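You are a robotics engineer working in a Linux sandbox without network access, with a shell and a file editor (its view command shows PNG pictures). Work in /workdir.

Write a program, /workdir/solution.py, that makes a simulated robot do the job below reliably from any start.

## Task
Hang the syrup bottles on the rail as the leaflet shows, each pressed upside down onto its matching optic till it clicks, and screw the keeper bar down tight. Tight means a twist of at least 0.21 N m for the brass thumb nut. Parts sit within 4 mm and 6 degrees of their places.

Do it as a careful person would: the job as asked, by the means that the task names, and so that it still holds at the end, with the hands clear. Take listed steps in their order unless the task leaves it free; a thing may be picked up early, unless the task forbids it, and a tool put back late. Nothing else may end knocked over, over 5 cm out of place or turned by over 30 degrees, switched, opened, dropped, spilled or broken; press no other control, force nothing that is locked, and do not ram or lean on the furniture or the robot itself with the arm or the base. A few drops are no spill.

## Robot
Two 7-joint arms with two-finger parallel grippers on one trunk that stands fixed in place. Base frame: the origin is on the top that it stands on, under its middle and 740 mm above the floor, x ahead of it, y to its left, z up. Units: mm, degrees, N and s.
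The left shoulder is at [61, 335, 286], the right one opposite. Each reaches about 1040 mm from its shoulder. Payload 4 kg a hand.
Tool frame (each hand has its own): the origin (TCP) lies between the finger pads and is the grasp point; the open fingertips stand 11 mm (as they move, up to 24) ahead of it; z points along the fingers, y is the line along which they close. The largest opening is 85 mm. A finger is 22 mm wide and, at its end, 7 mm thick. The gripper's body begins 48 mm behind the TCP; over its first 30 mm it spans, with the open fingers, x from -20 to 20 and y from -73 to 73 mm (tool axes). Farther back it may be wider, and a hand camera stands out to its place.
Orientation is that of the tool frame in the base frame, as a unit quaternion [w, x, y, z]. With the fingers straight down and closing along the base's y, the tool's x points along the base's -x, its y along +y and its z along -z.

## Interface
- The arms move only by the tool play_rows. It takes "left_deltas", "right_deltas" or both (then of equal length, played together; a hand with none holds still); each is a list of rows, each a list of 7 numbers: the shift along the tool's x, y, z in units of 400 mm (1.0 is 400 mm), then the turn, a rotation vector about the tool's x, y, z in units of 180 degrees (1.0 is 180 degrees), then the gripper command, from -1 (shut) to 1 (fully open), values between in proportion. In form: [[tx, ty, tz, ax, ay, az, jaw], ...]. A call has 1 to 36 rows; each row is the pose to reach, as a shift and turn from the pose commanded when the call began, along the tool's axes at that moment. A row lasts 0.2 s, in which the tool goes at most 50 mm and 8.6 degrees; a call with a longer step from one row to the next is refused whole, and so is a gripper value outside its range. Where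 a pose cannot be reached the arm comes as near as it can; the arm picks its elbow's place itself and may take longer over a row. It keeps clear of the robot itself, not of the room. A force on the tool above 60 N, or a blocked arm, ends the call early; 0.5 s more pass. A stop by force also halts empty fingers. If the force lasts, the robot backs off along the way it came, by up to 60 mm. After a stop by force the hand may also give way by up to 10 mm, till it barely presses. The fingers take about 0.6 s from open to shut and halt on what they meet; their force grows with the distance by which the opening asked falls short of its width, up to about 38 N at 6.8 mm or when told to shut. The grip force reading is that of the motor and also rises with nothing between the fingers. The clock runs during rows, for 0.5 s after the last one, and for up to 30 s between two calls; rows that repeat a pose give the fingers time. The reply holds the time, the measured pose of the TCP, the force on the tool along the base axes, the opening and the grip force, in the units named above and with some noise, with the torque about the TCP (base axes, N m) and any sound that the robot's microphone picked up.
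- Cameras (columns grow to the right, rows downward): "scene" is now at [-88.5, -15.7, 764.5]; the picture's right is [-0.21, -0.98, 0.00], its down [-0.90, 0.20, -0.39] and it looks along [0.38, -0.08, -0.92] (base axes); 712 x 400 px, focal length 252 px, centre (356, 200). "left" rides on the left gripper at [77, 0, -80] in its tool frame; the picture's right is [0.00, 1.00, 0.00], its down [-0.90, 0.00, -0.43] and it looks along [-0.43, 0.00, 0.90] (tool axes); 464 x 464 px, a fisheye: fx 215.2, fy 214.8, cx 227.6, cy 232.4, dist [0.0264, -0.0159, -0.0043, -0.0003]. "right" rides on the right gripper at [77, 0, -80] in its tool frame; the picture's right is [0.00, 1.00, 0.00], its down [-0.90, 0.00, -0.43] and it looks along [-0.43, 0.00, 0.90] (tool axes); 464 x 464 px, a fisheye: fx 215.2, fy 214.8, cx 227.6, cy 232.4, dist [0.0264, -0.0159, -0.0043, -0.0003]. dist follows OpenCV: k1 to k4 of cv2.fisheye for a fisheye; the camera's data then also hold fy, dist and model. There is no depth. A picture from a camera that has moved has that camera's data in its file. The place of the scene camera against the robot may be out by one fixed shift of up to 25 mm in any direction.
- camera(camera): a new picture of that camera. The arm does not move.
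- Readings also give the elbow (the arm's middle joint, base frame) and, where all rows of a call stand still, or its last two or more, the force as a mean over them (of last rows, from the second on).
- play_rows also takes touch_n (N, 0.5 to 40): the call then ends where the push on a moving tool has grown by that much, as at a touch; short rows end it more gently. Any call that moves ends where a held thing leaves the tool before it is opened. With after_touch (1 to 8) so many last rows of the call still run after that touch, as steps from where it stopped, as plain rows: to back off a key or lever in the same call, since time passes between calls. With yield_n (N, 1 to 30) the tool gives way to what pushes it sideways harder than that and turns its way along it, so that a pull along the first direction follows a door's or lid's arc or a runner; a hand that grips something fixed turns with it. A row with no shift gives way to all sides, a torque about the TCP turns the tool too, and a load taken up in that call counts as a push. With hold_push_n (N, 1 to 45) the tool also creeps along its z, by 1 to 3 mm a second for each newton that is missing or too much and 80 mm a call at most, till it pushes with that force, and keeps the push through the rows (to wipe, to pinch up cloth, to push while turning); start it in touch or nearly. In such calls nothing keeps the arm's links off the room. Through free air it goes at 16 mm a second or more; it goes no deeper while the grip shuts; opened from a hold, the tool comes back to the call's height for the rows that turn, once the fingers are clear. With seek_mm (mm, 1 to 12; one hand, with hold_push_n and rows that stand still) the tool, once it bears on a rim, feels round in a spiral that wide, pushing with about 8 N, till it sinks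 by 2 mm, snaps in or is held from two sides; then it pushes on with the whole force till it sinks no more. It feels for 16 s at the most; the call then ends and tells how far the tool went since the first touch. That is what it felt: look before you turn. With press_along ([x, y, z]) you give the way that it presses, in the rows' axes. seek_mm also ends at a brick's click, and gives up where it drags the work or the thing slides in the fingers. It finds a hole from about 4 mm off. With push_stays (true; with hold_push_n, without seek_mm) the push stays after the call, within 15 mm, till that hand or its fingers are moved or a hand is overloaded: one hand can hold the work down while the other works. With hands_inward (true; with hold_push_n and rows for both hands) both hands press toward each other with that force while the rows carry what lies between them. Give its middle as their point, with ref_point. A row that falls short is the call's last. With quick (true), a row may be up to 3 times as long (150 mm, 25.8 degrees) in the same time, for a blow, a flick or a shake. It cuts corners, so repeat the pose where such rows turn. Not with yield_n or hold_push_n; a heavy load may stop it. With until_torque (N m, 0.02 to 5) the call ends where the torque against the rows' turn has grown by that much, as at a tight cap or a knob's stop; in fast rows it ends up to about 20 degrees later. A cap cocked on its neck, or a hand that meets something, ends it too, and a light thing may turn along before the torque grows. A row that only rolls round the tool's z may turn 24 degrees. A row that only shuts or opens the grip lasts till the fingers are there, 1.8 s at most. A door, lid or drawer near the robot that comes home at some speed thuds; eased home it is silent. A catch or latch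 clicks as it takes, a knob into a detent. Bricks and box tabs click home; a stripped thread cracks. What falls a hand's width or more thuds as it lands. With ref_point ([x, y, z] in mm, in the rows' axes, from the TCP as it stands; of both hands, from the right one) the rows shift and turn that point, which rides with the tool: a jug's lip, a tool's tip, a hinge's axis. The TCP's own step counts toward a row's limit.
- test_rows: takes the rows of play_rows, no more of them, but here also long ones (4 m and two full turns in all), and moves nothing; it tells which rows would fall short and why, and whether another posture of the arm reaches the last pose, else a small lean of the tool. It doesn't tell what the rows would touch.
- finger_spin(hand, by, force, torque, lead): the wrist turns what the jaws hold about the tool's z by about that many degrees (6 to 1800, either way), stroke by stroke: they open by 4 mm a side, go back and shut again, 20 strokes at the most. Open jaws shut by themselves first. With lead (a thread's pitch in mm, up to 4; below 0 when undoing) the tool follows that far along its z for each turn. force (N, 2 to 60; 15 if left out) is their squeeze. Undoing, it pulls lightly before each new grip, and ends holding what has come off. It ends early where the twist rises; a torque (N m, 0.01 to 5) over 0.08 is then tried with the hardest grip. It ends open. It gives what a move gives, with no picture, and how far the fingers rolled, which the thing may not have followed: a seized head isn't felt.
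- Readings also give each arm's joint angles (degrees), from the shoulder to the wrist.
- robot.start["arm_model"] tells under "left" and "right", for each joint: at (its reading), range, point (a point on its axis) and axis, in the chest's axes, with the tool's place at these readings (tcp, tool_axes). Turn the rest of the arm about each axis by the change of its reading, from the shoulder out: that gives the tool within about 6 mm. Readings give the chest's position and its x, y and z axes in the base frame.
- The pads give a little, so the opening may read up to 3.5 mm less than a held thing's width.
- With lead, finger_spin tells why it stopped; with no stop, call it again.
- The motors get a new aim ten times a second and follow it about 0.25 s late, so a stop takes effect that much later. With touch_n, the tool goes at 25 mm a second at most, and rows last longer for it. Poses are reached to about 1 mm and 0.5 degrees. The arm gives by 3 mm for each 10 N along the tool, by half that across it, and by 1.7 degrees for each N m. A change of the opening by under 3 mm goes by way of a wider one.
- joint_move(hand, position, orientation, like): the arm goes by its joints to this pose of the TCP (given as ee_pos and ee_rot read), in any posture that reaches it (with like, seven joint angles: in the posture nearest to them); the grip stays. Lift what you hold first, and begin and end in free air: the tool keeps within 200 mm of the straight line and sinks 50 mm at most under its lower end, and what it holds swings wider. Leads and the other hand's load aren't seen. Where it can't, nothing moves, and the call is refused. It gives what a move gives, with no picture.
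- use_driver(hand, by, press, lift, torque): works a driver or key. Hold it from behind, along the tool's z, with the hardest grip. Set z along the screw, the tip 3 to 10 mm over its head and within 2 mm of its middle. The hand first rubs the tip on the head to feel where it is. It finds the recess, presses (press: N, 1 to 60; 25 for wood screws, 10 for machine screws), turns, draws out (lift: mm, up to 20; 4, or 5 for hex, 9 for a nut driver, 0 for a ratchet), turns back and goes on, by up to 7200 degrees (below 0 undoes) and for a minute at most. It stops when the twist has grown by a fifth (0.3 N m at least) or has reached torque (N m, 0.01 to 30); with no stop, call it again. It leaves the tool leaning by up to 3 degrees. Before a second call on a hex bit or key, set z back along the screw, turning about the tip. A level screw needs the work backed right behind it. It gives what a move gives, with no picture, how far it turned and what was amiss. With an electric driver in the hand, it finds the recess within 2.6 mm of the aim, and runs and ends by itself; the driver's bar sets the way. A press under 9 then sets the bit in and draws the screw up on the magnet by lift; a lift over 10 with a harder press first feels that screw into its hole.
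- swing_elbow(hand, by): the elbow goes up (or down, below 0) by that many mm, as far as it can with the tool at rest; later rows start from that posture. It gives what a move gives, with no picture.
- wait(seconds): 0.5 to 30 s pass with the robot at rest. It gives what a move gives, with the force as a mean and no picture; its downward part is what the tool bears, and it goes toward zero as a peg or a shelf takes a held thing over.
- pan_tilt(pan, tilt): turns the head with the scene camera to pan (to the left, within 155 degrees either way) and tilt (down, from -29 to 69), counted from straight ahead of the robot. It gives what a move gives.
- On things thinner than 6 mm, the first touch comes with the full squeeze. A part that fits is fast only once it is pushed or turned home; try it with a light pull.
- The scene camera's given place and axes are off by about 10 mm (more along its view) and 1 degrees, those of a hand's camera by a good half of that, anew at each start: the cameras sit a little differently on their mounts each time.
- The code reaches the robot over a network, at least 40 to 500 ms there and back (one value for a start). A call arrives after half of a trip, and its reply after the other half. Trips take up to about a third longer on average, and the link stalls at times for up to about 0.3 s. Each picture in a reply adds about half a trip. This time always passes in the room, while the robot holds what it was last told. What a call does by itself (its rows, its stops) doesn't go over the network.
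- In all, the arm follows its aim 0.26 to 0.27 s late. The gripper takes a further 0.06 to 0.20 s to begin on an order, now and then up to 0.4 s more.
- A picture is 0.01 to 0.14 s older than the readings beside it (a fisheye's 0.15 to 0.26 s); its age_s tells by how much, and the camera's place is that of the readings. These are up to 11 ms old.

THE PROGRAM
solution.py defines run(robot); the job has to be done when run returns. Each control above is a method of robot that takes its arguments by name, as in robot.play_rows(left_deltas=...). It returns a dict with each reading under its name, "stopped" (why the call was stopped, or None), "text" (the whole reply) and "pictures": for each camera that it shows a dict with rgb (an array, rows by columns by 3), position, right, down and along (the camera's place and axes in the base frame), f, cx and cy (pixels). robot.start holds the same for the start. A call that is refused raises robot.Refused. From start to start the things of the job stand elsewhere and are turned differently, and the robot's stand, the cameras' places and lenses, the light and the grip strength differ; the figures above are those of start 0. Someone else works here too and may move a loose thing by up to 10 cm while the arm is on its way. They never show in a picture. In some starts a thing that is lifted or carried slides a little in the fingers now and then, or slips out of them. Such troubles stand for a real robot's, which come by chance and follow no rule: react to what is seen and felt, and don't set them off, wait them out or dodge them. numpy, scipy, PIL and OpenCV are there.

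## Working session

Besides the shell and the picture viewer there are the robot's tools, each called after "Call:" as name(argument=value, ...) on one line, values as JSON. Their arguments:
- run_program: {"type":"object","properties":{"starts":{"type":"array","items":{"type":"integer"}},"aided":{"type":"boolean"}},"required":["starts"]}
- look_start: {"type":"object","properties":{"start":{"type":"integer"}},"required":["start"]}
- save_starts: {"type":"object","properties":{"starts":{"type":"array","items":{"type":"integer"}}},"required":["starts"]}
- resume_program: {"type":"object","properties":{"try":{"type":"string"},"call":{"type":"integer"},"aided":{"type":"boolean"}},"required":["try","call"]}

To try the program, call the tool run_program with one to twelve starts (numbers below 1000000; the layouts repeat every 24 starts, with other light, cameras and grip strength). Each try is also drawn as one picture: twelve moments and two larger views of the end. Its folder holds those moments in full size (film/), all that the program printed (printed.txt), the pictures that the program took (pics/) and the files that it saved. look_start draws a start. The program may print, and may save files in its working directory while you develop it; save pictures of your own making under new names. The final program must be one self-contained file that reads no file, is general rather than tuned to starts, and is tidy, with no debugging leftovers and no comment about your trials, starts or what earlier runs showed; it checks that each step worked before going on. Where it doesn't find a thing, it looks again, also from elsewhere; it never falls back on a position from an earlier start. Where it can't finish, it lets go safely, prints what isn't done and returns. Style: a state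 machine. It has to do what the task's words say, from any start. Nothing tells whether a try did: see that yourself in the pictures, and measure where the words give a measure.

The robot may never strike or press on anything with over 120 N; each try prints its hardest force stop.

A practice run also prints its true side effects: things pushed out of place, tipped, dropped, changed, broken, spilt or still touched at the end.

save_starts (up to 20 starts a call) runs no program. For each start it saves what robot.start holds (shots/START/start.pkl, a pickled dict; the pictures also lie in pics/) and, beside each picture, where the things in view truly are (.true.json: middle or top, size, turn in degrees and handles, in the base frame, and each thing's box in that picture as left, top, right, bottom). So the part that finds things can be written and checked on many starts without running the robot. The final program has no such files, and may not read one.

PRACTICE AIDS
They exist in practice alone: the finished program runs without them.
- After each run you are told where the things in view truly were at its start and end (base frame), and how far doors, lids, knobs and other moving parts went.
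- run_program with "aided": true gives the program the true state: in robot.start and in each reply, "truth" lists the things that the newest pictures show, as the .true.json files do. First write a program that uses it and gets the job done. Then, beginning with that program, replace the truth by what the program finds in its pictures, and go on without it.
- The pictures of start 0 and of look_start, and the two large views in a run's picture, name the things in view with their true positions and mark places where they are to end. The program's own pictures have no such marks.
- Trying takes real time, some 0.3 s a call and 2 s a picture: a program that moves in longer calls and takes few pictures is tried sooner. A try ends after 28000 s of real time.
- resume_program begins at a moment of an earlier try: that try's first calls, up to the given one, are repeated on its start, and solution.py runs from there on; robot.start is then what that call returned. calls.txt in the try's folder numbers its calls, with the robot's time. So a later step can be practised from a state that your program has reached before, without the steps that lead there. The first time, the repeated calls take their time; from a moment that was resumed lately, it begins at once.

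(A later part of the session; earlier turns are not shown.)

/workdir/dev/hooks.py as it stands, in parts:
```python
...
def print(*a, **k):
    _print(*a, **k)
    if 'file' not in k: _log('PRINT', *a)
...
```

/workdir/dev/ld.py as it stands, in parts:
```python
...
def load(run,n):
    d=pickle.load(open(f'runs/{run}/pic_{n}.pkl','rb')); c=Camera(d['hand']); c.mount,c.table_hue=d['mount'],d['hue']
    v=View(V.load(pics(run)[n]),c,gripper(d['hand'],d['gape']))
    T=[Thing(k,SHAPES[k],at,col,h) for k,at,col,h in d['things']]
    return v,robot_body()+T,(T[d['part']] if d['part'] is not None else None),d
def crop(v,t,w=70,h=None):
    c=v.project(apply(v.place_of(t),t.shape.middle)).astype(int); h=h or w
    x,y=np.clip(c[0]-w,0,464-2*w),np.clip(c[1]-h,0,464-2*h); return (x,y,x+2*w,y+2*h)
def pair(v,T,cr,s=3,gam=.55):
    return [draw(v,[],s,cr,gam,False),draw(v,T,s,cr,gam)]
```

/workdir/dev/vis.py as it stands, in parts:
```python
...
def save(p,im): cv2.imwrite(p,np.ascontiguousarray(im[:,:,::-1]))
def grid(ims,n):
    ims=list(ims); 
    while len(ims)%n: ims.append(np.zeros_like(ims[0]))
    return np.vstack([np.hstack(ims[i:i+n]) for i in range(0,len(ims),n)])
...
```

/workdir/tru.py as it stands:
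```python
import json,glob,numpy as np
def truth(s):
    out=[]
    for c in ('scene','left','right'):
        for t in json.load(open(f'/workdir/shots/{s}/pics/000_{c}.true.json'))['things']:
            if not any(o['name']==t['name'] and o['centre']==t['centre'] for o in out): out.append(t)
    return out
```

```bash
cd /workdir && cat src/m_rig* src/n_pilot* src/p_job* src/z_run* && cat dev/hooks.py && cat lg lgn dev/ld.py
```

```text
class Setback(Exception):
    """A step did not work out; the job takes stock and tries again."""


class Hand:
    """One arm with its gripper and camera: what it reads, and the calls that move it."""

    def __init__(self, name, rig):
        self.name, self.rig, self.arm = name, rig, Arm(name, rig.robot.start)
        self.camera, self.opening = Camera(name), FULL_OPENING
        self.bias = np.zeros(3)

    def read(self, what):
        return np.array(self.rig.now[f"{self.name}_{what}"], float)

    @property
    def joints(self):
        return self.read("joint angles")

    @property
    def width(self):
        return float(self.read("gripper_width"))

    @property
    def gape(self):
        """The distance between the pads' faces, which give a little under a grip."""
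        return self.width + (1.5 if self.opening == 0 else 0.0)

    @property
    def force(self):
        return self.read("mean force" if f"{self.name}_mean force" in self.rig.now else "ft_force")

    @property
    def tool(self):
        return pose(self.read("ee_pos") + self.bias, Rotation.from_quat(np.roll(self.read("ee_rot"), -1)).as_matrix())

    def view(self, picture):
        return View(picture, self.camera, gripper(self.name, self.gape))

    def picture(self):
        self.rig.call("wait", seconds=0.5)
        view = self.view(self.rig.call("camera", camera=self.name)["pictures"][self.name])
        self.bias = view.tool[:3, 3] - self.read("ee_pos")
        return view

    def step(self, change, pace=25.0, rest=0, **options):
        """Move straight by change (a pose in the tool's frame), pace mm a row. Returns why it stopped, if it did."""
        way = untwist(change)
        count = int(np.clip(max(norm(way[:3]) / pace, norm(way[3:]) / min(7.0, pace / 2)) + 1, 1, 36 - rest))
        shares = np.r_[np.arange(1, count + 1) / count, np.ones(rest)]
        rows = [[*(s * way / np.repeat([400, 180], 3)).tolist(), self.opening / 42.5 - 1] for s in shares]
        return self.rig.call("play_rows", **{f"{self.name}_deltas": rows}, **options)["stopped"]

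    def shift(self, by, **options):
        return self.step(pose(np.asarray(by, float) @ self.tool[:3, :3]), **options)

    def move(self, goal, start=None, **options):
        """Move through free air to a pose."""
        stopped = self.step(inverse(self.tool if start is None else start) @ goal, **options)
        if stopped:
            raise Setback(f"the {self.name} hand was stopped: {stopped}")

    def home_in(self, goal, drop):
        """Sink by stages to a pose from drop mm over it, taking out at each stage what the arm has missed."""
        for left in (drop, 0.66 * drop, 0.33 * drop, 0, 0, 0):
            miss = untwist(inverse(self.tool) @ shifted(goal, left * EZ))
            if left == 0 and norm((self.tool - goal)[:2, 3]) < 0.3 and norm(miss[:3]) < 1 and norm(miss[3:]) < 0.4:
                return
            self.move(shifted(goal, left * EZ), pace=10, rest=1)

    def open_to(self, opening):
        if opening != self.opening:
            self.opening = opening
            self.step(np.eye(4), rest=1)

    def press(self, force, **options):
        """Push straight down with this force. Returns the reply."""
        self.step(np.eye(4), rest=7, hold_push_n=force, press_along=(-self.tool[2, :3]).tolist(), **options)
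        return self.rig.now

    def swing(self, goal, depth=0):
        """Go straight through joint space, in stretches short enough to leave the arm no choice."""
        start = self.joints
        count = int((np.abs(goal - start) / [45, 35, 45, 45, 60, 45, 100]).max()) + 1
        for i in range(1, count + 1):
            q = start + (goal - start) * i / count
            tool = self.arm.forward(q)[0][0]
            try:
                reply = self.rig.call("joint_move", hand=self.name, position=tool[:3, 3].tolist(), like=q.tolist(),
                                      orientation=np.roll(Rotation.from_matrix(tool[:3, :3]).as_quat(), 1).tolist())
            except self.rig.robot.Refused as refusal:
                if depth == 2:
                    raise Setback(f"the {self.name} arm found no way: {refusal}") from refusal
                self.swing((self.joints + q) / 2, depth + 1)
                self.swing(q, depth + 1)
                continue
            if reply["stopped"]:
                raise Setback(f"the {self.name} arm was stopped: {reply['stopped']}")


class Rig:
    """The robot, with its newest readings."""

    def __init__(self, robot):
        self.robot, self.now = robot, robot.start
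        self.hands = {name: Hand(name, self) for name in HANDS}

    def call(self, control, **arguments):
        reply = getattr(self.robot, control)(**arguments)
        if "left_ee_pos" in reply:
            self.now = reply
        return reply

    def other(self, hand):
        return self.hands[HANDS[hand.name == HANDS[0]]]
HEADROOM = 180.0


class Pilot:
    """Takes the arms through free space, one at a time, with the other one parked."""

    def __init__(self, rig, scene, planner):
        self.rig, self.scene, self.planner = rig, scene, planner
        self.rng = np.random.default_rng(0)
        self.unseen = [Thing("unseen", make_solid(((-400, 520), (-900, 450), (0, 255))), np.eye(4))]

    def space(self, hand):
        other = self.rig.other(hand)
        load = next(((t.kind, t.at) for t in self.scene.parts if t.hand == hand.name), None)
        return Space(hand.arm, [t for t in self.scene.things if not t.hand] + self.unseen,
                     other.arm.balls(other.joints, other.width), self.scene.wall, max(hand.width, hand.opening), load)

    def travel(self, hand, postures):
        """Go to the first of these postures to which there is a way."""
        space = self.space(hand)
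        for posture in postures[:4]:
            path = space.route(hand.joints, posture, self.rng)
            if path:
                for waypoint in path[1:]:
                    hand.swing(waypoint)
                return
        raise Setback(f"the {hand.name} arm has no way to its goal")

    def park(self, hand):
        posture = np.r_[PARKED[hand.name][:6], np.clip(hand.joints[6], -120, 120)]
        if np.abs(hand.joints - posture)[:6].max() > 10:
            self.travel(hand, [posture])

    def engage(self, name):
        hand = self.rig.hands[name]
        self.park(self.rig.other(hand))
        return hand

    @staticmethod
    def effort(hand, postures):
        return np.abs(postures - hand.joints) @ [1, 1, 1, 1, 0.6, 0.6, 0.3] / 60

    def enter(self, hand, part, opening, tools, rise, placing):
        """Go to the entry of the best stroke to one of these tool poses; returns that pose's index."""
        index, merit, postures = self.planner.strokes(hand.name, part, opening, tools, rise, placing)
        if not len(index):
            raise Setback(f"the {hand.name} hand has no room for the {part}")
        best = np.argsort(self.effort(hand, postures) - merit)
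        best = best[index[best] == index[best[0]]]
        self.travel(hand, postures[best])
        return index[best[0]]

    def look_from(self, hand, tool):
        """A picture from this tool pose."""
        postures, _ = hand.arm.postures(tool[None])
        postures = postures[(hand.arm.room(postures) > 8) & (self.space(hand).gap(postures) > 15)]
        self.travel(hand, postures[np.argsort(self.effort(hand, postures))])
        return hand.picture()

    def look_at(self, point, distance, leans, worth):
        """A picture of a point from above the loose things; worth rates the directions from the point to the eye."""
        turns = np.array([grip((0, 0, 0), heading, lean, 0) for heading in range(0, 360, 20) for lean in leans])
        outward = -(turns @ MOUNT)[:, :3, 2]
        tools = shifted(turns, point + distance * outward - (turns @ MOUNT)[:, :3, 3])
        tools[:, 2, 3] = np.maximum(tools[:, 2, 3], HEADROOM + 15)
        eyes = (tools @ MOUNT)[:, :3, 3]
        around = point + lattice((20, 20), (20, 20))
        others = [t for t in self.scene.things if not t.hand and t.shape.distance(apply(inverse(t.at), point[None]))[0] > 5]
        clear = np.array([1 - np.any([t.shape.hides(apply(inverse(t.at), around), apply(inverse(t.at), eye))
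                                      for t in others], axis=0).mean() for eye in eyes])
        value = worth(unit(eyes - point)) + 40 * clear
        options = []
        for hand in self.rig.hands.values():
            space = self.planner.space(hand.name, FULL_OPENING)
            index, merit, postures = rate_strokes(space, [tools])
            rating = value[index] + np.minimum(merit, 24) - self.effort(hand, postures) - 30 * (space.gap(postures) < 20)
            best = np.argsort(-rating)[:4]
            options += [(rating[best[0]], hand.name, postures[best])] if len(best) else []
        if not options:
            raise Setback("no hand can look there")
        _, name, postures = max(options, key=lambda option: option[0])
        hand = self.engage(name)
        hand.open_to(FULL_OPENING)
        self.travel(hand, postures)
        return hand.picture()
SURVEY = [("right", (310, -290, 335), 180), ("right", (290, -620, 335), 180), ("right", (210, -570, 340), 90),
          ("left", (310, -70, 335), 180), ("left", (290, 210, 335), 180), ("left", (200, 90, 340), -90)]
KIT = ([(kind, colour) for kind in ("bottle", "optic") for colour in COLOURS]
       + [("bar", None)] + [("bracket", None)] * 3 + [("nut", None)] * 2 + [("sleeve", None)] * 2)
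THREAD_PITCH, TIGHT = 1.25, 0.3
PRESS = {"bracket": 15, "optic": 10, "bottle": 35, "sleeve": 10, "bar": 12, "nut": 8}


class GiveUp(Exception):
    """The job cannot be finished."""


class Job:
    """The state machine: each state is a method that returns the next one."""

    def __init__(self, robot):
        self.rig, self.scene = Rig(robot), Scene()
        self.planner = Planner(self.scene, {name: hand.arm for name, hand in self.rig.hands.items()})
        self.pilot = Pilot(self.rig, self.scene, self.planner)
        self.missing = [Thing(kind, SHAPES[kind], None, colour) for kind, colour in KIT]
        self.views, self.labelled = [], []
        self.leg = self.hand = None
        self.setbacks = 0

    def run(self):
        state = self.survey
        while state:
            try:
                state = state()
            except Setback as setback:
                print(f"Setback: {setback}.")
                self.setbacks += 1
                state = self.recover
            except GiveUp as reason:
                print(f"Giving up: {reason}.")
                return

    def recover(self):
        raise GiveUp("no recovery")

    def survey(self):
        """Look over the whole table, and find the stand and the leaflet."""
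        scene = self.scene
        self.views = [hand.view(self.rig.robot.start["pictures"][name]) for name, hand in self.rig.hands.items()]
        for view in self.views:
            rough_calibration(view)
        for name, position, heading in SURVEY:
            self.views.append(self.pilot.look_from(self.pilot.engage(name), grip(position, heading, 0, 0)))
        stand, merit_found = find_stand(self.views, scene.things)
        if merit_found < 0.45:
            raise GiveUp("the stand was not found")
        calibrate(self.views, [stand], scene.things)
        scene.set_stand(stand, read_labels(stand, self.views))
        leaflet, merit_found = find_leaflet(self.views, scene.things)
        if merit_found > 0.45:
            scene.fixtures.append(leaflet)
        self.take_stock()
        calibrate(self.views, [stand] + [part for part in scene.parts if part.kind != "bar"], scene.things)
        self.pilot.unseen = []
        return self.search

    def take_stock(self):
        """Look for the missing parts in the pictures that are still true."""
        scene = self.scene
        for part in list(self.missing):
            found, merit_found = (find_bar if part.kind == "bar" else find_part)(
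                part.moved(np.eye(4)), self.views, scene.things, scene.free_ground)
            if merit_found > LIKELY:
                self.missing.remove(part)
                scene.parts.append(found)
                if part.kind == "bar" and all(t.kind != "rest" for t in scene.fixtures):
                    rest, merit_found = find_rest(found, self.views, scene.things)
                    scene.fixtures += [rest] * (merit_found > 0.35)

    def search(self):
        """Look again, from elsewhere each time, until no part is missing."""
        sweep = itertools.cycle(apply(self.scene.stand.at, [(x, y, 30) for x in (140, -80) for y in (0, 300, -300, 520, -520)]))
        for number in range(16):
            if not self.missing:
                return self.choose
            last = self.missing[0]
            point = np.r_[last.middle[:2], 30] if last.at is not None and number < 3 else next(sweep)
            seen = unit(np.array([view.eye[:3, 3] for view in self.views] + [point - EZ]) - point)
            self.views.append(self.pilot.look_at(point, 280, (0, 20), lambda way: angle_between(way[:, None], seen).min(1).clip(0, 40)))
            self.take_stock()
        raise GiveUp("not found: " + ", ".join(map(str, self.missing)))

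    def choose(self):
        """Decide on the next carry."""
        slots = self.scene.next_slots
        if not slots:
            return self.finish
        self.leg = self.planner.next_leg(slots, [part for part in self.scene.loose if part.kind == slots[0].kind])
        if self.leg is None:
            raise GiveUp(f"no hand can bring the {slots[0]} to its place")
        if self.leg.part.kind == "bottle" and self.leg.part not in self.labelled:
            return self.read_label
        return self.approach

    def read_label(self):
        """Look at a bottle from the side until it is clear which way its label faces."""
        bottle = self.leg.part
        point, views = apply(bottle.at, (0, 0, 60)), []
        for _ in range(2):
            edges = turn(EZ, [-LABEL_ARC, LABEL_ARC]) @ bottle.at[:3, 0]
            seen = unit(np.array([view.eye[:3, 3] for view in views] + [point - EZ]) - point)
            views.append(self.pilot.look_at(point, 230, (-25, -10), lambda way: 40 * (way @ edges.T).max(1)
                                            + angle_between(way[:, None], seen).min(1).clip(0, 60)))
            if not self.track(bottle, views[-1]):
                return self.search
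        self.labelled.append(bottle)
        return self.choose

    def track(self, part, view):
        """Correct a loose part's pose by a new picture. If it is not there any more, it counts as missing."""
        found, merit_found = follow_part(part, view, without(self.scene.things, part))
        if merit_found > 0.45:
            part.at = found.at
            return True
        print(f"The {part} is not where it was.")
        self.lose(part)
        self.views = [view]
        self.take_stock()
        return False

    def lose(self, part):
        self.scene.parts.remove(part)
        self.missing.append(part)

    def approach(self):
        """Bring the open hand before the part, and see that the part is still there."""
        leg = self.leg
        hand = self.hand = self.pilot.engage(leg.hand)
        hand.open_to(leg.grasp.opening)
        planned = grip_frame(leg.part) @ leg.grip
        self.pilot.enter(hand, leg.part, leg.grasp.opening, planned[None], LIFT, placing=False)
        if not self.track(leg.part, hand.picture()):
            return self.search
        change = untwist(inverse(planned) @ grip_frame(leg.part) @ leg.grip)
        return self.grasp if norm(change[:3]) < 8 and norm(change[3:]) < 8 else self.choose

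    def grasp(self):
        """Take the part, and lift it."""
        leg, hand, part = self.leg, self.hand, self.leg.part
        tool = grip_frame(part) @ leg.grip
        hand.move(tool @ pose(-0.7 * BACK * EZ))
        hand.step(inverse(hand.tool) @ tool, touch_n=5)
        if norm(hand.tool[:3, 3] - tool[:3, 3]) > 4:
            raise Setback(f"the fingers met something on their way to the {part}")
        hand.open_to(0)
        if abs(hand.width - leg.grasp.width) > 3.5:
            raise Setback(f"the fingers did not close on the {part}")
        in_hand = inverse(hand.tool) @ part.at
        part.at, part.hand = shifted(in_hand, (inverse(leg.grip) - in_hand)[1, 3] * EY), hand.name
        self.views = []
        hand.move(shifted(hand.tool, LIFT * EZ))
        return self.carry

    def carry(self):
        """Bring the part over its goal."""
        leg = self.leg
        goals = self.planner.goals(leg.slot) if leg.slot else leg.goal[None]
        leg.goal = goals[self.pilot.enter(self.hand, leg.part, leg.grasp.opening, goals @ leg.grip, leg.rise, placing=True)]
        return self.align if leg.slot else self.set_down

    def set_down(self):
        """Lower the part onto the table."""
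        leg, hand = self.leg, self.hand
        hand.move(shifted(leg.goal @ leg.grip, 20 * EZ))
        if not hand.shift(-32 * EZ, pace=4, touch_n=3):
            raise Setback(f"the {leg.part} did not meet the table")
        return self.release

    def sight(self):
        """Where the tool must be for the held part to sit in its slot, from a picture of both."""
        leg, scene = self.leg, self.scene
        view, support = self.hand.picture(), scene.support(leg.slot)
        others = without(scene.things, leg.part, support)
        held, _ = follow_held(leg.part, view, others + [support])
        seen = support.moved(support.at)
        fit({held: IN_FINGERS, seen: IN_PLACE}, [view], others)
        leg.part.at = held.at
        home = scene.stand.at @ seat(support.kind, leg.slot.y) if support is not scene.stand else support.at
        self.seat_seen = seen.at @ inverse(home) @ leg.goal
        if support.kind == "bracket":
            mouth = (TONGUE_X, 0, HOOK_UNDERSIDE)
            self.seat_seen = shifted(leg.goal, apply(self.seat_seen, mouth) - apply(leg.goal, mouth))
        return self.seat_seen @ inverse(held.at)

    def align(self):
        """Bring the part just over its seat."""
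        self.hand.move(shifted(self.sight(), (OVERLAP[self.leg.part.kind] + 9) * EZ), pace=10)
        return self.insert

    def insert(self):
        """Lower the part onto its seat, feeling for the way in if it stands up on a rim, and press it home."""
        hand, kind = self.hand, self.leg.part.kind
        home = self.sight()
        hand.home_in(shifted(home, (OVERLAP[kind] + 2) * EZ), 4)
        hand.shift(-(OVERLAP[kind] + 4) * EZ, pace=3, touch_n=4)
        if kind == "nut":
            hand.picture()
            hand.press(6)
            hand.picture()
            return self.screw
        if hand.tool[2, 3] > home[2, 3] + 3:
            hand.press(PRESS[kind], seek_mm=4)
        else:
            hand.press(PRESS[kind])
        self.home = home
        if hand.tool[2, 3] > home[2, 3] + 2.5:
            raise Setback(f"the {self.leg.part} did not go home")
        return self.release

    def screw(self):
        """Run the nut down its stud until it is tight."""
        for _ in range(6):
            reply = self.rig.call("finger_spin", hand=self.hand.name, by=1800, lead=THREAD_PITCH, torque=TIGHT)
            self.hand.picture()
            if reply["stopped"]:
                break
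        return self.release

    def release(self):
        """Open the fingers and draw back."""
        leg, hand, part = self.leg, self.hand, self.leg.part
        part.at, part.hand = self.seat_seen if leg.slot else hand.tool @ part.at, None
        if not leg.slot:
            part.at = upright(*part.at[:2, 3], 0, yaw_of(part.at))
        hand.open_to(leg.grasp.opening)
        hand.move(hand.tool @ pose(-BACK * EZ), pace=15)
        return self.inspect if leg.slot else self.settle

    def settle(self):
        """See that the part stands where it was put."""
        return self.choose if self.track(self.leg.part, self.hand.picture()) else self.search

    def inspect(self):
        """See that the part sits in its slot."""
        leg = self.leg
        view = self.hand.picture()
        fit({leg.part: LOOSELY}, [view], self.scene.things)
        leg.slot.part = leg.part
        return self.choose

    def finish(self):
        for hand in self.rig.hands.values():
            self.pilot.park(hand)
        print("Done.")
def run(robot):
    Job(robot).run()

# ---- development hooks
import time as _time, pickle as _pickle
np.set_printoptions(suppress=True, precision=1, linewidth=200)
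_LOG = open('log.txt', 'w')
def _log(*a): print(*a, file=_LOG, flush=True)
def _near(T, p):
    j = _JOB[0]
    T = [t for t in T or [] if j.leg and j.leg.part.kind in t['name']]
    return sorted(T, key=lambda t: norm(np.array(t['centre']) - p))[:1]
_call = Rig.call
def _logged(self, control, **k):
    self.n = getattr(self, 'n', 0) + 1
    try: r = _call(self, control, **k)
    except self.robot.Refused as e:
        self.n -= 1; _log('   refused', control, e); raise
    opts = {a: b for a, b in k.items() if a in ('touch_n', 'hold_push_n', 'seek_mm', 'by', 'torque', 'until_torque')}
    h = k.get('hand') or k.get('camera') or ('left' if 'left_deltas' in k else 'right')
    extra = [l for l in r['text'].split('\n') if not l.startswith(('left_', 'right_', 'time', 'chest', 'head', 'truth', 'picture', 'stopped', 'left joints', 'right joints')) and l.strip()]
    if control == 'camera': self.truth = r.get('truth'); _log(f'   #{self.n} pic {h}', *[(t['centre'], t['yaw'], t.get('tilt', 0), t['foot_top_z']) for t in _near(self.truth, self.now[h + '_ee_pos'])])
    elif control == 'finger_spin': _log(f'   #{self.n}', k, ' / '.join(l for l in r['text'].split('\n') if not l.startswith(('truth', 'chest', 'head', ('right' if h == 'left' else 'left') + '_'))), {a: b for a, b in r.items() if not a.startswith(('left_', 'right_', 'text', 'truth', 'pictures', 'chest', 'head'))})
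    elif opts or r['stopped'] or any('sound' in l or 'heard' in l for l in extra):
        _log(f'   #{self.n} {control} {opts} pos', np.array(r[h + '_ee_pos']), 'F', np.array(r[h + '_ft_force']), 'w', r[h + '_gripper_width'], '|', str(r['stopped']).replace('the force on the tool changed by as much as was asked; the commanded pose now lies on the row\'s line, as far along as the tool got', 'TOUCH'), '|', ' / '.join(extra)[:900])
    return r
Rig.call = _logged
def _state(name):
    f = getattr(Job, name)
    def g(self):
        _JOB[0] = self
        _log(f'{name} #{getattr(self.rig, "n", 0)} t={self.rig.now["time"]:.0f} cpu={_time.process_time():.0f} wall={_time.strftime("%M:%S")}', *([self.leg.part, self.leg.hand, self.leg.slot, np.array(self.leg.merit), 'z', (self.leg.goal @ self.leg.grip)[:3, 2] * 10] if name == 'approach' else []))
        if name == 'choose':
            S = self.scene
            _pickle.dump(dict(things=[(t.kind, t.at, t.colour) for t in S.things[4:]], slots=[(s.kind, s.y, s.colour, S.parts.index(s.part) if s.part else None) for s in S.slots],
                 cams={n: (h.camera.mount, h.camera.table_hue) for n, h in self.rig.hands.items()}, labelled=[S.parts.index(p) for p in self.labelled if p in S.parts]), open(f'state_{getattr(self.rig, "n", 0)}.pkl', 'wb'))
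            if STOP and S.next_slots and S.next_slots[0].kind == STOP: return None
        return f(self)
    setattr(Job, name, g)
_JOB = [None]
for _n in [n for n, v in vars(Job).items() if n in 'survey search choose read_label approach grasp carry set_down align insert screw release settle inspect finish recover'.split()]: _state(_n)
_pic = Hand.picture
def _picture(self):
    v = _pic(self); j = _JOB[0]
    _pickle.dump(dict(things=[(t.kind, t.at, t.colour, t.hand) for t in j.scene.things[4:]], mount=self.camera.mount, hue=self.camera.table_hue, gape=self.gape, hand=self.name,
                      part=j.scene.things[4:].index(j.leg.part) if j.leg and j.leg.part in j.scene.things else None, truth=self.rig.truth), open(f'pic_{self.rig.n}.pkl', 'wb'))
    return v
Hand.picture = _picture
def _wrap(name):
    f = globals()[name]
    def g(part, *a, **k):
        r = f(part, *a, **k)
        if r[0] is not None and name.startswith('follow'): _log(f'   {name} {part} {r[1]:.2f} change', untwist(inverse(part.pivot) @ r[0].at @ inverse(part.at) @ part.pivot))
        else: _log(f'   {name} {part} {r[1]:.2f}', r[0].middle if r[0] else None)
        return r
    globals()[name] = g
for _n in ('follow_part', 'follow_held', 'find_part', 'find_bar'): _wrap(_n)
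_sight = Job.sight
def _sight2(self):
    r = _sight(self); d = untwist(inverse(self.leg.goal) @ self.seat_seen)
    _log('   sight: move', r[:3, 3] - self.hand.tool[:3, 3], untwist(inverse(self.hand.tool) @ r)[3:], 'seat off', d, 'in hand', untwist(self.leg.part.at @ self.leg.grip), 'home', r[:3, 3] - self.hand.bias, 'bias', self.hand.bias)
    return r
Job.sight = _sight2
_inspect = Job.inspect
def _inspect2(self):
    r = _inspect(self); _log('   seated off', untwist(inverse(self.leg.goal) @ self.leg.part.at)); return r
Job.inspect = _inspect2
_print = print
def print(*a, **k):
    _print(*a, **k)
    if 'file' not in k: _log('PRINT', *a)
STOP = None
def resume(path, n0):
    def run(robot):
        d = _pickle.loads(path); job = Job(robot); S = job.scene
        T = [Thing(k, SHAPES[k], at, c) for k, at, c in d['things']]
        S.set_stand(T[0], {'green': 88.0, 'yellow': 0.0, 'red': -88.0})
        S.fixtures += [t for t in T if t.kind in ('leaflet', 'rest')]; S.parts = [t for t in T if t.kind not in ('stand', 'leaflet', 'rest')]
        for s, (_, _, _, i) in zip(S.slots, d['slots']): s.part = None if i is None else S.parts[i]
        for n, (m, hue) in d['cams'].items():
            h = job.rig.hands[n]; h.camera.mount, h.camera.table_hue = m, hue; h.opening = min(85.0, round(h.width))
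        job.labelled = [S.parts[i] for i in d['labelled']]; job.missing = []; job.pilot.unseen = []
        job.rig.n = n0; job.survey = job.choose; job.run()
    return run
_home_in = Hand.home_in
def _home_in2(self, goal, drop):
    n = self.rig.n; _home_in(self, goal, drop); _log('   home_in', self.rig.n - n, (self.tool - goal)[:3, 3], untwist(inverse(goal) @ self.tool)[3:])
Hand.home_in = _home_in2
ONLY = None
_set_stand = Scene.set_stand
def _set_stand2(self, stand, order):
    _set_stand(self, stand, order); self.order = order
    if ONLY: self.slots = [s for s in self.slots if s.kind in ONLY]
Scene.set_stand = _set_stand2
#!/bin/sh
# lg RUN [n]
grep -v "find_\|^carry\|^release\|^set_down\|^grasp\|^settle\|^inspect\|^insert\|^align" runs/$1/log.txt | sed 's/  */ /g; s/play_rows //; s/| None |//; s/stopped in row //; s/\[ /[/g' | cut -c1-${3:-330} | tail -${2:-40}
#!/bin/sh
# lgn RUN KIND : the log from the first leg of this kind on
awk "/^approach.* $2 /{f=1} f" runs/$1/log.txt | sed 's/  */ /g; s/\[ /[/g; s/play_rows //; s/| None |//; s/stopped in row //; s/; the commanded pose is now the measured one//; s/it sank and bears again, or is held from two sides/SANK/; s/the [a-z]* tool went since the first touch:/went/' | grep -v "find_\|^carry\|^release\|^grasp\|^inspect\|^align\|^insert\|follow_held\|home_in\|^choose" | python3 -c "
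import sys,re
for l in sys.stdin:
    l=l.rstrip()
    if \"'by'\" in l:
        P=l.split(' / '); l=P[0][:5]+' spin '+' / '.join(p for p in P[1:] if not re.match('(left|right)_(ee_rot|ft_f|mean f|finger_f|joint|elbow|wrist)',p))
    print(re.sub(r' bias .*','',l)[:${3:-420}])"
from dev.dv import *
import re,os
def pics(run):
    P=sorted(glob.glob(f'runs/{run}/pics/*t.png')); P=[p for p in P if not os.path.basename(p).startswith('000')]
    N=sorted(int(re.findall(r'pic_(\d+)',f)[0]) for f in glob.glob(f'runs/{run}/pic_*.pkl'))
    return dict(zip(N[::-1],P[::-1]))
def load(run,n):
    d=pickle.load(open(f'runs/{run}/pic_{n}.pkl','rb')); c=Camera(d['hand']); c.mount,c.table_hue=d['mount'],d['hue']
    v=View(V.load(pics(run)[n]),c,gripper(d['hand'],d['gape']))
    T=[Thing(k,SHAPES[k],at,col,h) for k,at,col,h in d['things']]
    return v,robot_body()+T,(T[d['part']] if d['part'] is not None else None),d
def crop(v,t,w=70,h=None):
    c=v.project(apply(v.place_of(t),t.shape.middle)).astype(int); h=h or w
    x,y=np.clip(c[0]-w,0,464-2*w),np.clip(c[1]-h,0,464-2*h); return (x,y,x+2*w,y+2*h)
def pair(v,T,cr,s=3,gam=.55):
    return [draw(v,[],s,cr,gam,False),draw(v,T,s,cr,gam)]
```

```bash
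cd /workdir && ls runs && ls runs/014_start50 | head -30 && ls dev && cat dev/dv.py dev/q1.py dev/q5.py dev/p2.py
```

```text
001_start1
004_start9
005_start22
006_start22
007_start22
008_start3
009_start24
009_start33
009_start39
009_start44
010_start48
010_start49
010_start50
010_start51
010_start52
010_start53
010_start54
010_start55
010_start56
010_start57
010_start58
010_start59
011_start50
012_start50
013_start50
014_start50
015_start50
016_start50
017_start50
018_start52
019_start55
019_start57
020_start53
020_start54
020_start55
020_start56
020_start58
020_start59
calls.txt
film
film.png
log.txt
pic_133.pkl
pic_141.pkl
pic_144.pkl
pic_156.pkl
pic_160.pkl
pic_171.pkl
pic_174.pkl
pic_186.pkl
pic_191.pkl
pic_200.pkl
pic_203.pkl
pic_215.pkl
pic_223.pkl
pic_231.pkl
pic_239.pkl
pic_250.pkl
pic_261.pkl
pic_271.pkl
pic_274.pkl
pic_286.pkl
pic_296.pkl
pic_300.pkl
pic_304.pkl
pic_316.pkl
pic_327.pkl
pic_338.pkl
a.py
b1.pkl
b1.py
b2.py
b2_1.0.pkl
b2_2.0.pkl
b3.py
b4.py
bundle.py
c1.py
c2.py
c3.py
c4.py
c5.py
c6.py
c7.py
c8.py
c9.py
dv.py
e1.py
e2.py
e3.py
e4.py
e5.py
e6.py
e7.py
fake.py
hooks.py
k1.py
l1.py
l2.py
ld.py
lib0.py
p1.py
p2.py
pf.py
q1.py
q2.py
q3.py
q4.py
q5.py
q6.py
q7.py
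s1.py
scenes
shapes.py
stands.pkl
t0.py
vis.py
from core import *
import dev.vis as V, glob, json, time, pickle
np.set_printoptions(suppress=True,precision=2,linewidth=170)
def cams(): return {h:Camera(h) for h in HANDS}
def lv(p,C,w=85.3):
    h='left' if 'left' in p else 'right'
    return View(V.load(p),C[h],gripper(h,w))
def draw(v,things,s=2,crop=None,gam=.8,pads=True):
    im=(255*(v.rgb/255)**gam).astype(np.uint8); x0,y0,x1,y1=crop or (0,0,464,464)
    im=np.ascontiguousarray(V.up(im[y0:y1,x0:x1],s))
    for t in list(things)+v.screens[:pads]:
        if t.hand not in (None,v.hand) or not len(t.shape.points): continue
        _,px,_=v.edges(t,v.blockers(t,things),2000)
        for p in (px-[x0,y0]+.5)*s-.5:
            cv2.circle(im,(int(round(p[0]*16)),int(round(p[1]*16))),int(4+4*min(s,2)),(0,255,255) if t.kind!='gripper' else (255,0,255),-1,cv2.LINE_AA,4)
    return im
from dev.ld import *
import sys
ims=[]
run=sys.argv[1]
for n in map(int,sys.argv[2:]):
    v,T,p,d=load(run,n)
    c=v.project(apply(v.place_of(p),p.shape.middle)).astype(int)
    x,y=np.clip(c[0]-70,0,324),np.clip(c[1]-110,0,284)
    ims+=pair(v,T,(x,y,x+140,y+180),3)
V.save('v/a.png',V.grid(ims,4))
from dev.ld import *
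import sys
ims=[]
for a in sys.argv[2:]:
    r,n=a.split(':'); v,T,p,d=load(glob.glob(f'runs/{r}')[0][5:],int(n))
    ims+=pair(v,T,(0,0,464,464),1,.7) if sys.argv[1]=='p' else [draw(v,T,1,None,.7)]
V.save('v/a.png',V.grid(ims,min(4,len(ims))))
from core import *
from dev.p1 import world
import pickle,time,sys,os
def scene(s):
    S=Scene(); f=f'dev/scenes/{s}.pkl'; W=world(s)
    if os.path.exists(f): fx=[Thing(k,SHAPES[k],at,c) for k,at,c in pickle.load(open(f,'rb')) if k in('stand','leaflet')]
    else:
        xy={22:(180,-40)}.get(s,(180,-240)); fx=[Thing('stand',SHAPES['stand'],upright(*xy))]
        fx.append(Thing('leaflet',SHAPES['leaflet'],upright(60,-615 if s!=22 else -450,6.8,10 if s!=22 else 0)@pose((-60*(s==22),0,0),turn(EY,-30))))
    S.set_stand(fx[0],{'green':88.,'yellow':0.,'red':-88.}); S.fixtures+=fx[1:]+[Thing('rest',SHAPES['rest'],fx[0].at@upright(220,0))]
    for w in W:
        if w.kind not in('optic','bottle'): w.colour=None
    S.parts=W; return S
def desc(leg):
    g=leg.goal@leg.grip; z=g[:3,2]
    return f"{leg.part.kind[:3]}{'' if not leg.slot else int(leg.slot.y)}{'~' if not leg.slot else ''}{leg.hand[0].upper()}{leg.merit[0]:.0f}/{leg.merit[1]:.0f}"
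def play(s):
    d=pickle.load(open(f'shots/{s}/start.pkl','rb')); S=scene(s); P=Planner(S,{h:Arm(h,d) for h in HANDS}); out=[]; t0=time.time()
    while S.next_slots and len(out)<30:
        slots=S.next_slots; parts=[p for p in S.loose if p.kind==slots[0].kind]
        leg=P.next_leg(slots,parts)
        if leg is None:
            sl=slots[0]; out.append(f'FAIL:{sl}'); sl.part=[p for p in parts if p.colour==sl.colour][0]; sl.part.at=S.seat(sl); continue
        out.append(desc(leg)); leg.part.at=leg.goal
        if leg.slot: leg.slot.part=leg.part
    print(s,f'{time.time()-t0:.0f}s',' '.join(out),flush=True)
if __name__=='__main__':
    for s in map(int,sys.argv[1:]): play(s)
```

View /workdir/start0/pics/000_scene.png

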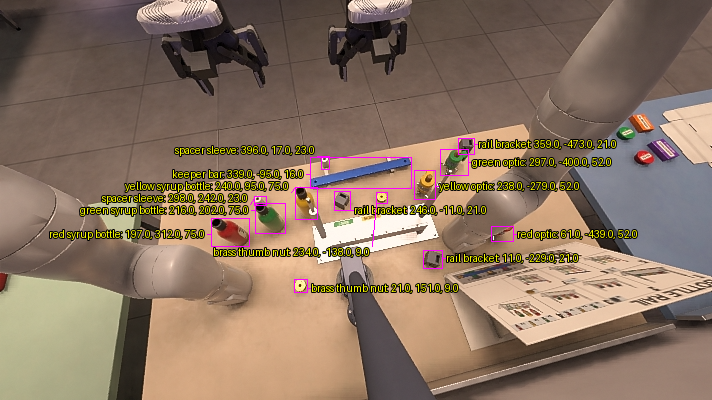

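```bash
cd /workdir && export OMP_NUM_THREADS=1 OPENBLAS_NUM_THREADS=1 && grep -n "read_label" -A6 runs/014_start50/log.txt | grep -v find_ | cut -c1-200 | head -40; cat > dev/r1.py <<'E'
from dev.ld import *
import sys
ims=[]
for a in sys.argv[1:]:
    r,n=a.split(':'); v,T,p,d=load(glob.glob(f'runs/{r}')[0][5:],int(n))
    ims+=pair(v,T,crop(v,p,60,85),3,.7)
V.save('v/a.png',V.grid(ims,4))
E
python -m dev.r1 014*:296 014*:300 014*:363 014*:367
```

```text
68:read_label #215 t=527 cpu=41
69-   #223 pic right ([258.0, 168.0, 75.0], -88.0, 180)
70-   follow_part red bottle 0.72 change [ 0.9  0.4  0.   0.  -0.   0. ]
71-   #231 pic left ([258.0, 168.0, 75.0], -88.0, 180)
72-   follow_part red bottle 0.74 change [-1.7 -2.3  0.  -0.  -0.  -0. ]
73-choose #231 t=587 cpu=43
74-approach #231 t=587 cpu=55 red bottle right None [14.4 15.3] z [  0.   0. -10.]
--
110:read_label #286 t=728 cpu=69
111-   #296 pic right ([333.0, -39.0, 75.0], -88.0, 180)
112-   follow_part yellow bottle 0.73 change [ 0.3 -0.6  0.   0.  -0.   0. ]
113-   #300 pic right ([333.0, -39.0, 75.0], -88.0, 180)
114-   follow_part yellow bottle 0.72 change [ 1.2 -0.7  0.  -0.  -0.  -0. ]
115-choose #300 t=772 cpu=72
116-approach #300 t=772 cpu=79 yellow bottle right None [16.5 17.3] z [  0.   0. -10.]
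--
152:read_label #353 t=899 cpu=95
153-   #363 pic right ([241.0, 4.0, 75.0], -121.0, 180)
154-   follow_part green bottle 0.58 change [ 1.3 -1.1 -0.  -0.  -0.  -0. ]
155-   #367 pic right ([241.0, 4.0, 75.0], -121.0, 180)
156-   follow_part green bottle 0.61 change [-1.8  0.7 -0.   0.   0.   0. ]
157-choose #367 t=942 cpu=97
158-approach #367 t=942 cpu=103 green bottle left None [6.3 3.3] z [  0.   0. -10.]
```

View /workdir/v/a.png

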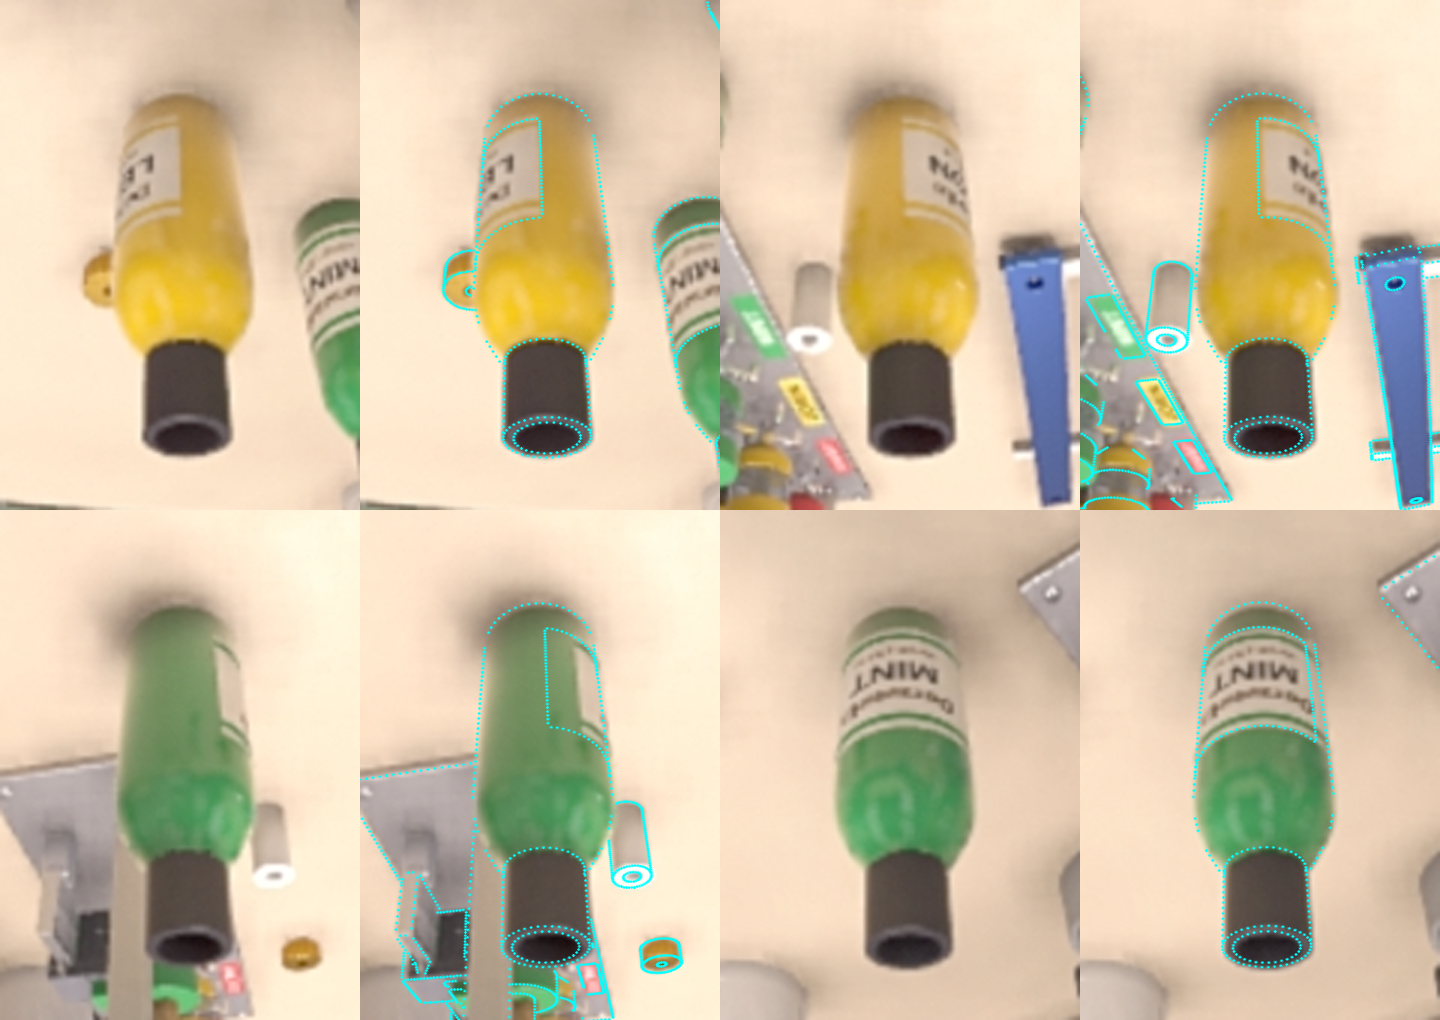

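```bash
cd /workdir && export OMP_NUM_THREADS=1 OPENBLAS_NUM_THREADS=1 && cat dev/c7.py dev/p1.py | head -80; ls runs/010_start48 runs/010_start48/pics runs/020_start53/pics | head -70; python - <<'E'
import pickle
d=pickle.load(open('runs/014_start50/pic_296.pkl','rb'))
print(d['truth'])
E
```

```text
from dev.dv import *
from dev.p1 import world
import sys
def survey(a):
    ps=sorted(glob.glob(f'runs/{a}/pics/*t.png'))[:8]; s=int(a.split('start')[1])
    t0=time.time(); C=cams(); vs=[lv(p,C) for p in ps]
    for v in vs[:2]: rough_calibration(v)
    S=Scene(); st,m=find_stand(vs,S.things); calibrate(vs,[st],S.things); S.set_stand(st,read_labels(st,vs)); out=[f'{s} stand {st.at[:2,3].round(1)} {m:.2f}']
    L,m=find_leaflet(vs,S.things); out.append(f'leaf {(L.middle)[:2].round()} {m:.2f}' if L else 'no leaf')
    if L and m>.4: S.fixtures.append(L)
    allowed=on_table(st,GROUND); W=world(s%24); ms=[]
    for kind,col in [('bottle',c) for c in COLOURS]+[('optic',c) for c in COLOURS]+[('bar',None)]+[('bracket',None)]*3+[('nut',None)]*2+[('sleeve',None)]*2:
        p=Thing(kind,SHAPES[kind],np.eye(4),col)
        p,m=(find_bar if kind=='bar' else find_part)(p,vs,S.things,allowed)
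        if p is None: out.append(f'{kind[:3]} none'); continue
        if m<LIKELY: out.append(f'{kind[:3]} {m:.2f}')
        S.parts.append(p); ms.append(m)
        if kind=='bar':
            r,m=find_rest(p,vs,S.things); out.append(f'rest {(r.at-st.at)[:2,3].round()} {m:.2f}'); S.fixtures.append(r)
    def errs():
        E=[]
        for p in S.parts:
            w=min([w for w in W if w.kind==p.kind and (p.colour is None or w.colour==p.colour)],key=lambda w:norm(w.middle-p.middle))
            if p.kind=='bottle': p.at=upright(*p.at[:3,3],yaw_of(w.at))
            e=norm((w.middle-p.middle if p.kind=='bar' else w.at[:3,3]-p.at[:3,3])[:2]); a=wrap(yaw_of(p.at)-yaw_of(w.at))*(p.kind not in('nut','sleeve'))
            E.append(e)
            if e>4 or abs(a)>5: out.append(f'{p} {e:.0f}/{a:.0f}!!!')
        return f'{np.mean(E):.1f}/{np.max(E):.1f}'
    out.append(errs()); t1=time.time()
    calibrate(vs,[st]+[p for p in S.parts if p.kind!='bar'],S.things); out.append(errs()+f' {st.at[:2,3].round(1)} {yaw_of(st.at):.2f} min {min(ms):.2f}')
    print(' '.join(out),f'{t1-t0:.0f}+{time.time()-t1:.0f}s',flush=True)
    pickle.dump([(t.kind,t.at,t.colour) for t in S.things[4:]],open(f'dev/scenes/{s%24}.pkl','wb'))
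    return S,vs
if __name__=='__main__':
    for a in sys.argv[1:]: survey(a)
from core import *
import pickle,time,sys
from tru import truth
np.set_printoptions(suppress=True,precision=0,linewidth=160)
ST=pickle.load(open('dev/stands.pkl','rb')); ST[12]=np.array([177,-208,0])
def world(s):
    T=[]
    for t in truth(s):
        k=t['name'].split()[-1]; x,y,z=t['centre']; yaw=t['yaw']-90; col=t['name'].split()[0]
        if k=='leaflet': continue
        if k=='optic': at=upright(x,y,0,yaw)@upright(9,0)
        elif k=='bottle': at=upright(x,y,0,yaw+180)
        elif k=='bar': at=upright(x,y,z-4,yaw)
        else: at=upright(x,y,0,yaw)
        T.append(Thing(k,SHAPES[k],at,col))
    return T
PARK={'left':np.array([-45,5,0,85,0,90,0.]),'right':np.array([-50,5,0,85,0,90,0.])}
def balls(arm,q):
    tool,l=arm.links(q); tb=tool_balls(85)
    col=[(*arm.shoulder[:2],z,56) for z in (30,90,150,210)]
    return np.vstack([np.column_stack([l[0],arm.LINK_RADII]),np.column_stack([apply(tool[0],tb[:,:3]),tb[:,3]]),col])
if __name__=='__main__':
  for s in map(int,sys.argv[1:]):
    d=pickle.load(open(f'shots/{s}/start.pkl','rb')); A={h:Arm(h,d) for h in HANDS}
    stand=Thing('stand',SHAPES['stand'],upright(ST[s][0],ST[s][1],0,ST[s][2])); T=world(s); t0=time.time(); line=[]
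    for kind in ('bracket','optic','bottle','sleeve','bar','nut'):
        H=HANDLING[kind]; parts=[t for t in T if t.kind==kind]
        ys={'bracket':[88,0,-88],'sleeve':[155,-155],'nut':[155,-155],'bar':[0]}.get(kind) or [{'green':88,'yellow':0,'red':-88}[t.colour] for t in parts]
        if kind in('bracket','sleeve','nut'): parts.sort(key=lambda t:-t.at[1,3])
        def ends(h,t,at,rise,back):
            ob=[o for o in T if o is not t]+[stand]+mast(); oth=balls(A[HANDS[1-HANDS.index(h)]],PARK[HANDS[1-HANDS.index(h)]])
            sp=Space(A[h],ob,oth,stand.at[0,3]-390,H.opening); G=at@H.grips
            r=rate_strokes(A[h],[(sp,G),(sp,shifted(G,[0,0,rise])),(sp,G@pose((0,0,-back/2))),(sp,G@pose((0,0,-back)))])
            m=np.full(len(G),-99.)
            for i,me,q in r[::-1]: m[i]=me
            return m
        for t,y in zip(parts,ys):
            txt=f'{kind[:3]}{y:+d}:'
            for h in HANDS:
                a=ends(h,t,t.at,50,55); b=ends(h,t,stand.at@seat(kind,y),H.rise,45)
                if kind in ('sleeve','nut'):
                    L=np.round(H.grips[:,2,0],2); both=max(min(a[L==l].max(),b[L==l].max())-H.costs[L==l].min() for l in set(L))
                else: both=(np.minimum(a,b)-H.costs).max()
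                f=lambda v:'--' if v<-50 else f'{v:.0f}'
                txt+=f'{h[0]}({f((a-H.costs).max())},{f((b-H.costs).max())},{f(both)})'
runs/010_start48:
calls.txt
film
film.png
pics
printed.txt
solution.py

runs/010_start48/pics:
000_left.json
000_left.png
000_right.json
000_right.png
000_scene.json
000_scene.png
009_right.json
009_right.png
017_right.json
017_right.png
022_right.json
022_right.png
031_left.json
031_left.png
036_left.json
036_left.png
041_left.json
041_left.png

runs/020_start53/pics:
000_left.json
000_left.png
000_right.json
000_right.png
000_scene.json
000_scene.png
008_right.json
008_right.png
013_right.json
013_right.png
021_right.json
021_right.png
035_left.json
035_left.png
040_left.json
040_left.png
045_left.json
045_left.png
058_right.json
058_right.png
068_right.json
068_right.png
071_right.json
071_right.png
085_right.json
085_right.png
092_right.json
092_right.png
103_right.json
103_right.png
106_right.json
106_right.png
120_right.json
120_right.png
127_right.json
127_right.png
137_right.json
137_right.png
140_right.json
140_right.png
153_right.json
[{'name': 'rail bracket', 'centre': [157.0, -329.0, 67.0], 'size': [34.0, 37.0, 42.0], 'yaw': 90.0, 'tilt': 2, 'foot_top_z': [45.0, 88.0]}, {'name': 'red optic', 'centre': [193.0, -329.0, 72.0], 'size': [45.0, 61.0, 103.0], 'yaw': 90.0, 'tilt': 4, 'foot_top_z': [18.0, 125.0]}, {'name': 'rail bracket', 'centre': [157.0, -241.0, 67.0], 'size': [34.0, 37.0, 42.0], 'yaw': 90.0, 'tilt': 1, 'foot_top_z': [46.0, 88.0]}, {'name': 'yellow optic', 'centre': [193.0, -240.0, 72.0], 'size': [45.0, 61.0, 103.0], 'yaw': 90.0, 'tilt': 3, 'foot_top_z': [19.0, 125.0]}, {'name': 'rail bracket', 'centre': [157.0, -153.0, 67.0], 'size': [34.0, 37.0, 42.0], 'yaw': 90.0, 'tilt': 1, 'foot_top_z': [46.0, 88.0]},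 {'name': 'green optic', 'centre': [193.0, -153.0, 72.0], 'size': [45.0, 61.0, 103.0], 'yaw': 90.0, 'tilt': 3, 'foot_top_z': [19.0, 125.0]}, {'name': 'spacer sleeve', 'centre': [270.0, -122.0, 23.0], 'size': [22.0, 21.0, 45.0], 'yaw': -156.0, 'tilt': 0, 'foot_top_z': [0.0, 45.0]}, {'name': 'spacer sleeve', 'centre': [291.0, 107.0, 23.0], 'size': [22.0, 21.0, 45.0], 'yaw': -127.0, 'tilt': 0, 'foot_top_z': [0.0, 45.0]}, {'name': 'keeper bar', 'centre': [397.0, -284.0, 16.0], 'size': [344.0, 30.0, 8.0], 'yaw': 93.0, 'tilt': 0, 'foot_top_z': [12.0, 20.0]}, {'name': 'red syrup bottle', 'centre': [207.0, -329.0, 175.0], 'size': [50.0, 50.0, 150.0], 'yaw': 93.0, 'tilt': 4, 'foot_top_z': [98.0, 251.0]}, {'name': 'yellow syrup bottle', 'centre': [333.0, -39.0, 75.0], 'size': [50.0, 50.0, 150.0], 'yaw': -88.0, 'tilt': 180, 'foot_top_z': [0.0, 150.0]}, {'name': 'green syrup bottle', 'centre': [241.0, 4.0, 75.0], 'size': [50.0, 50.0, 150.0], 'yaw': -121.0, 'tilt': 180, 'foot_top_z': [0.0, 150.0]}, {'name': 'brass thumb nut', 'centre': [286.0, -292.0, 9.0], 'size': [32.0, 30.0, 18.0], 'yaw': -143.0, 'tilt': 0, 'foot_top_z': [0.0, 18.0]}, {'name': 'brass thumb nut', 'centre': [353.0, 51.0, 9.0], 'size': [32.0, 30.0, 18.0], 'yaw': -170.0, 'tilt': 0, 'foot_top_z': [0.0, 18.0]}]
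```

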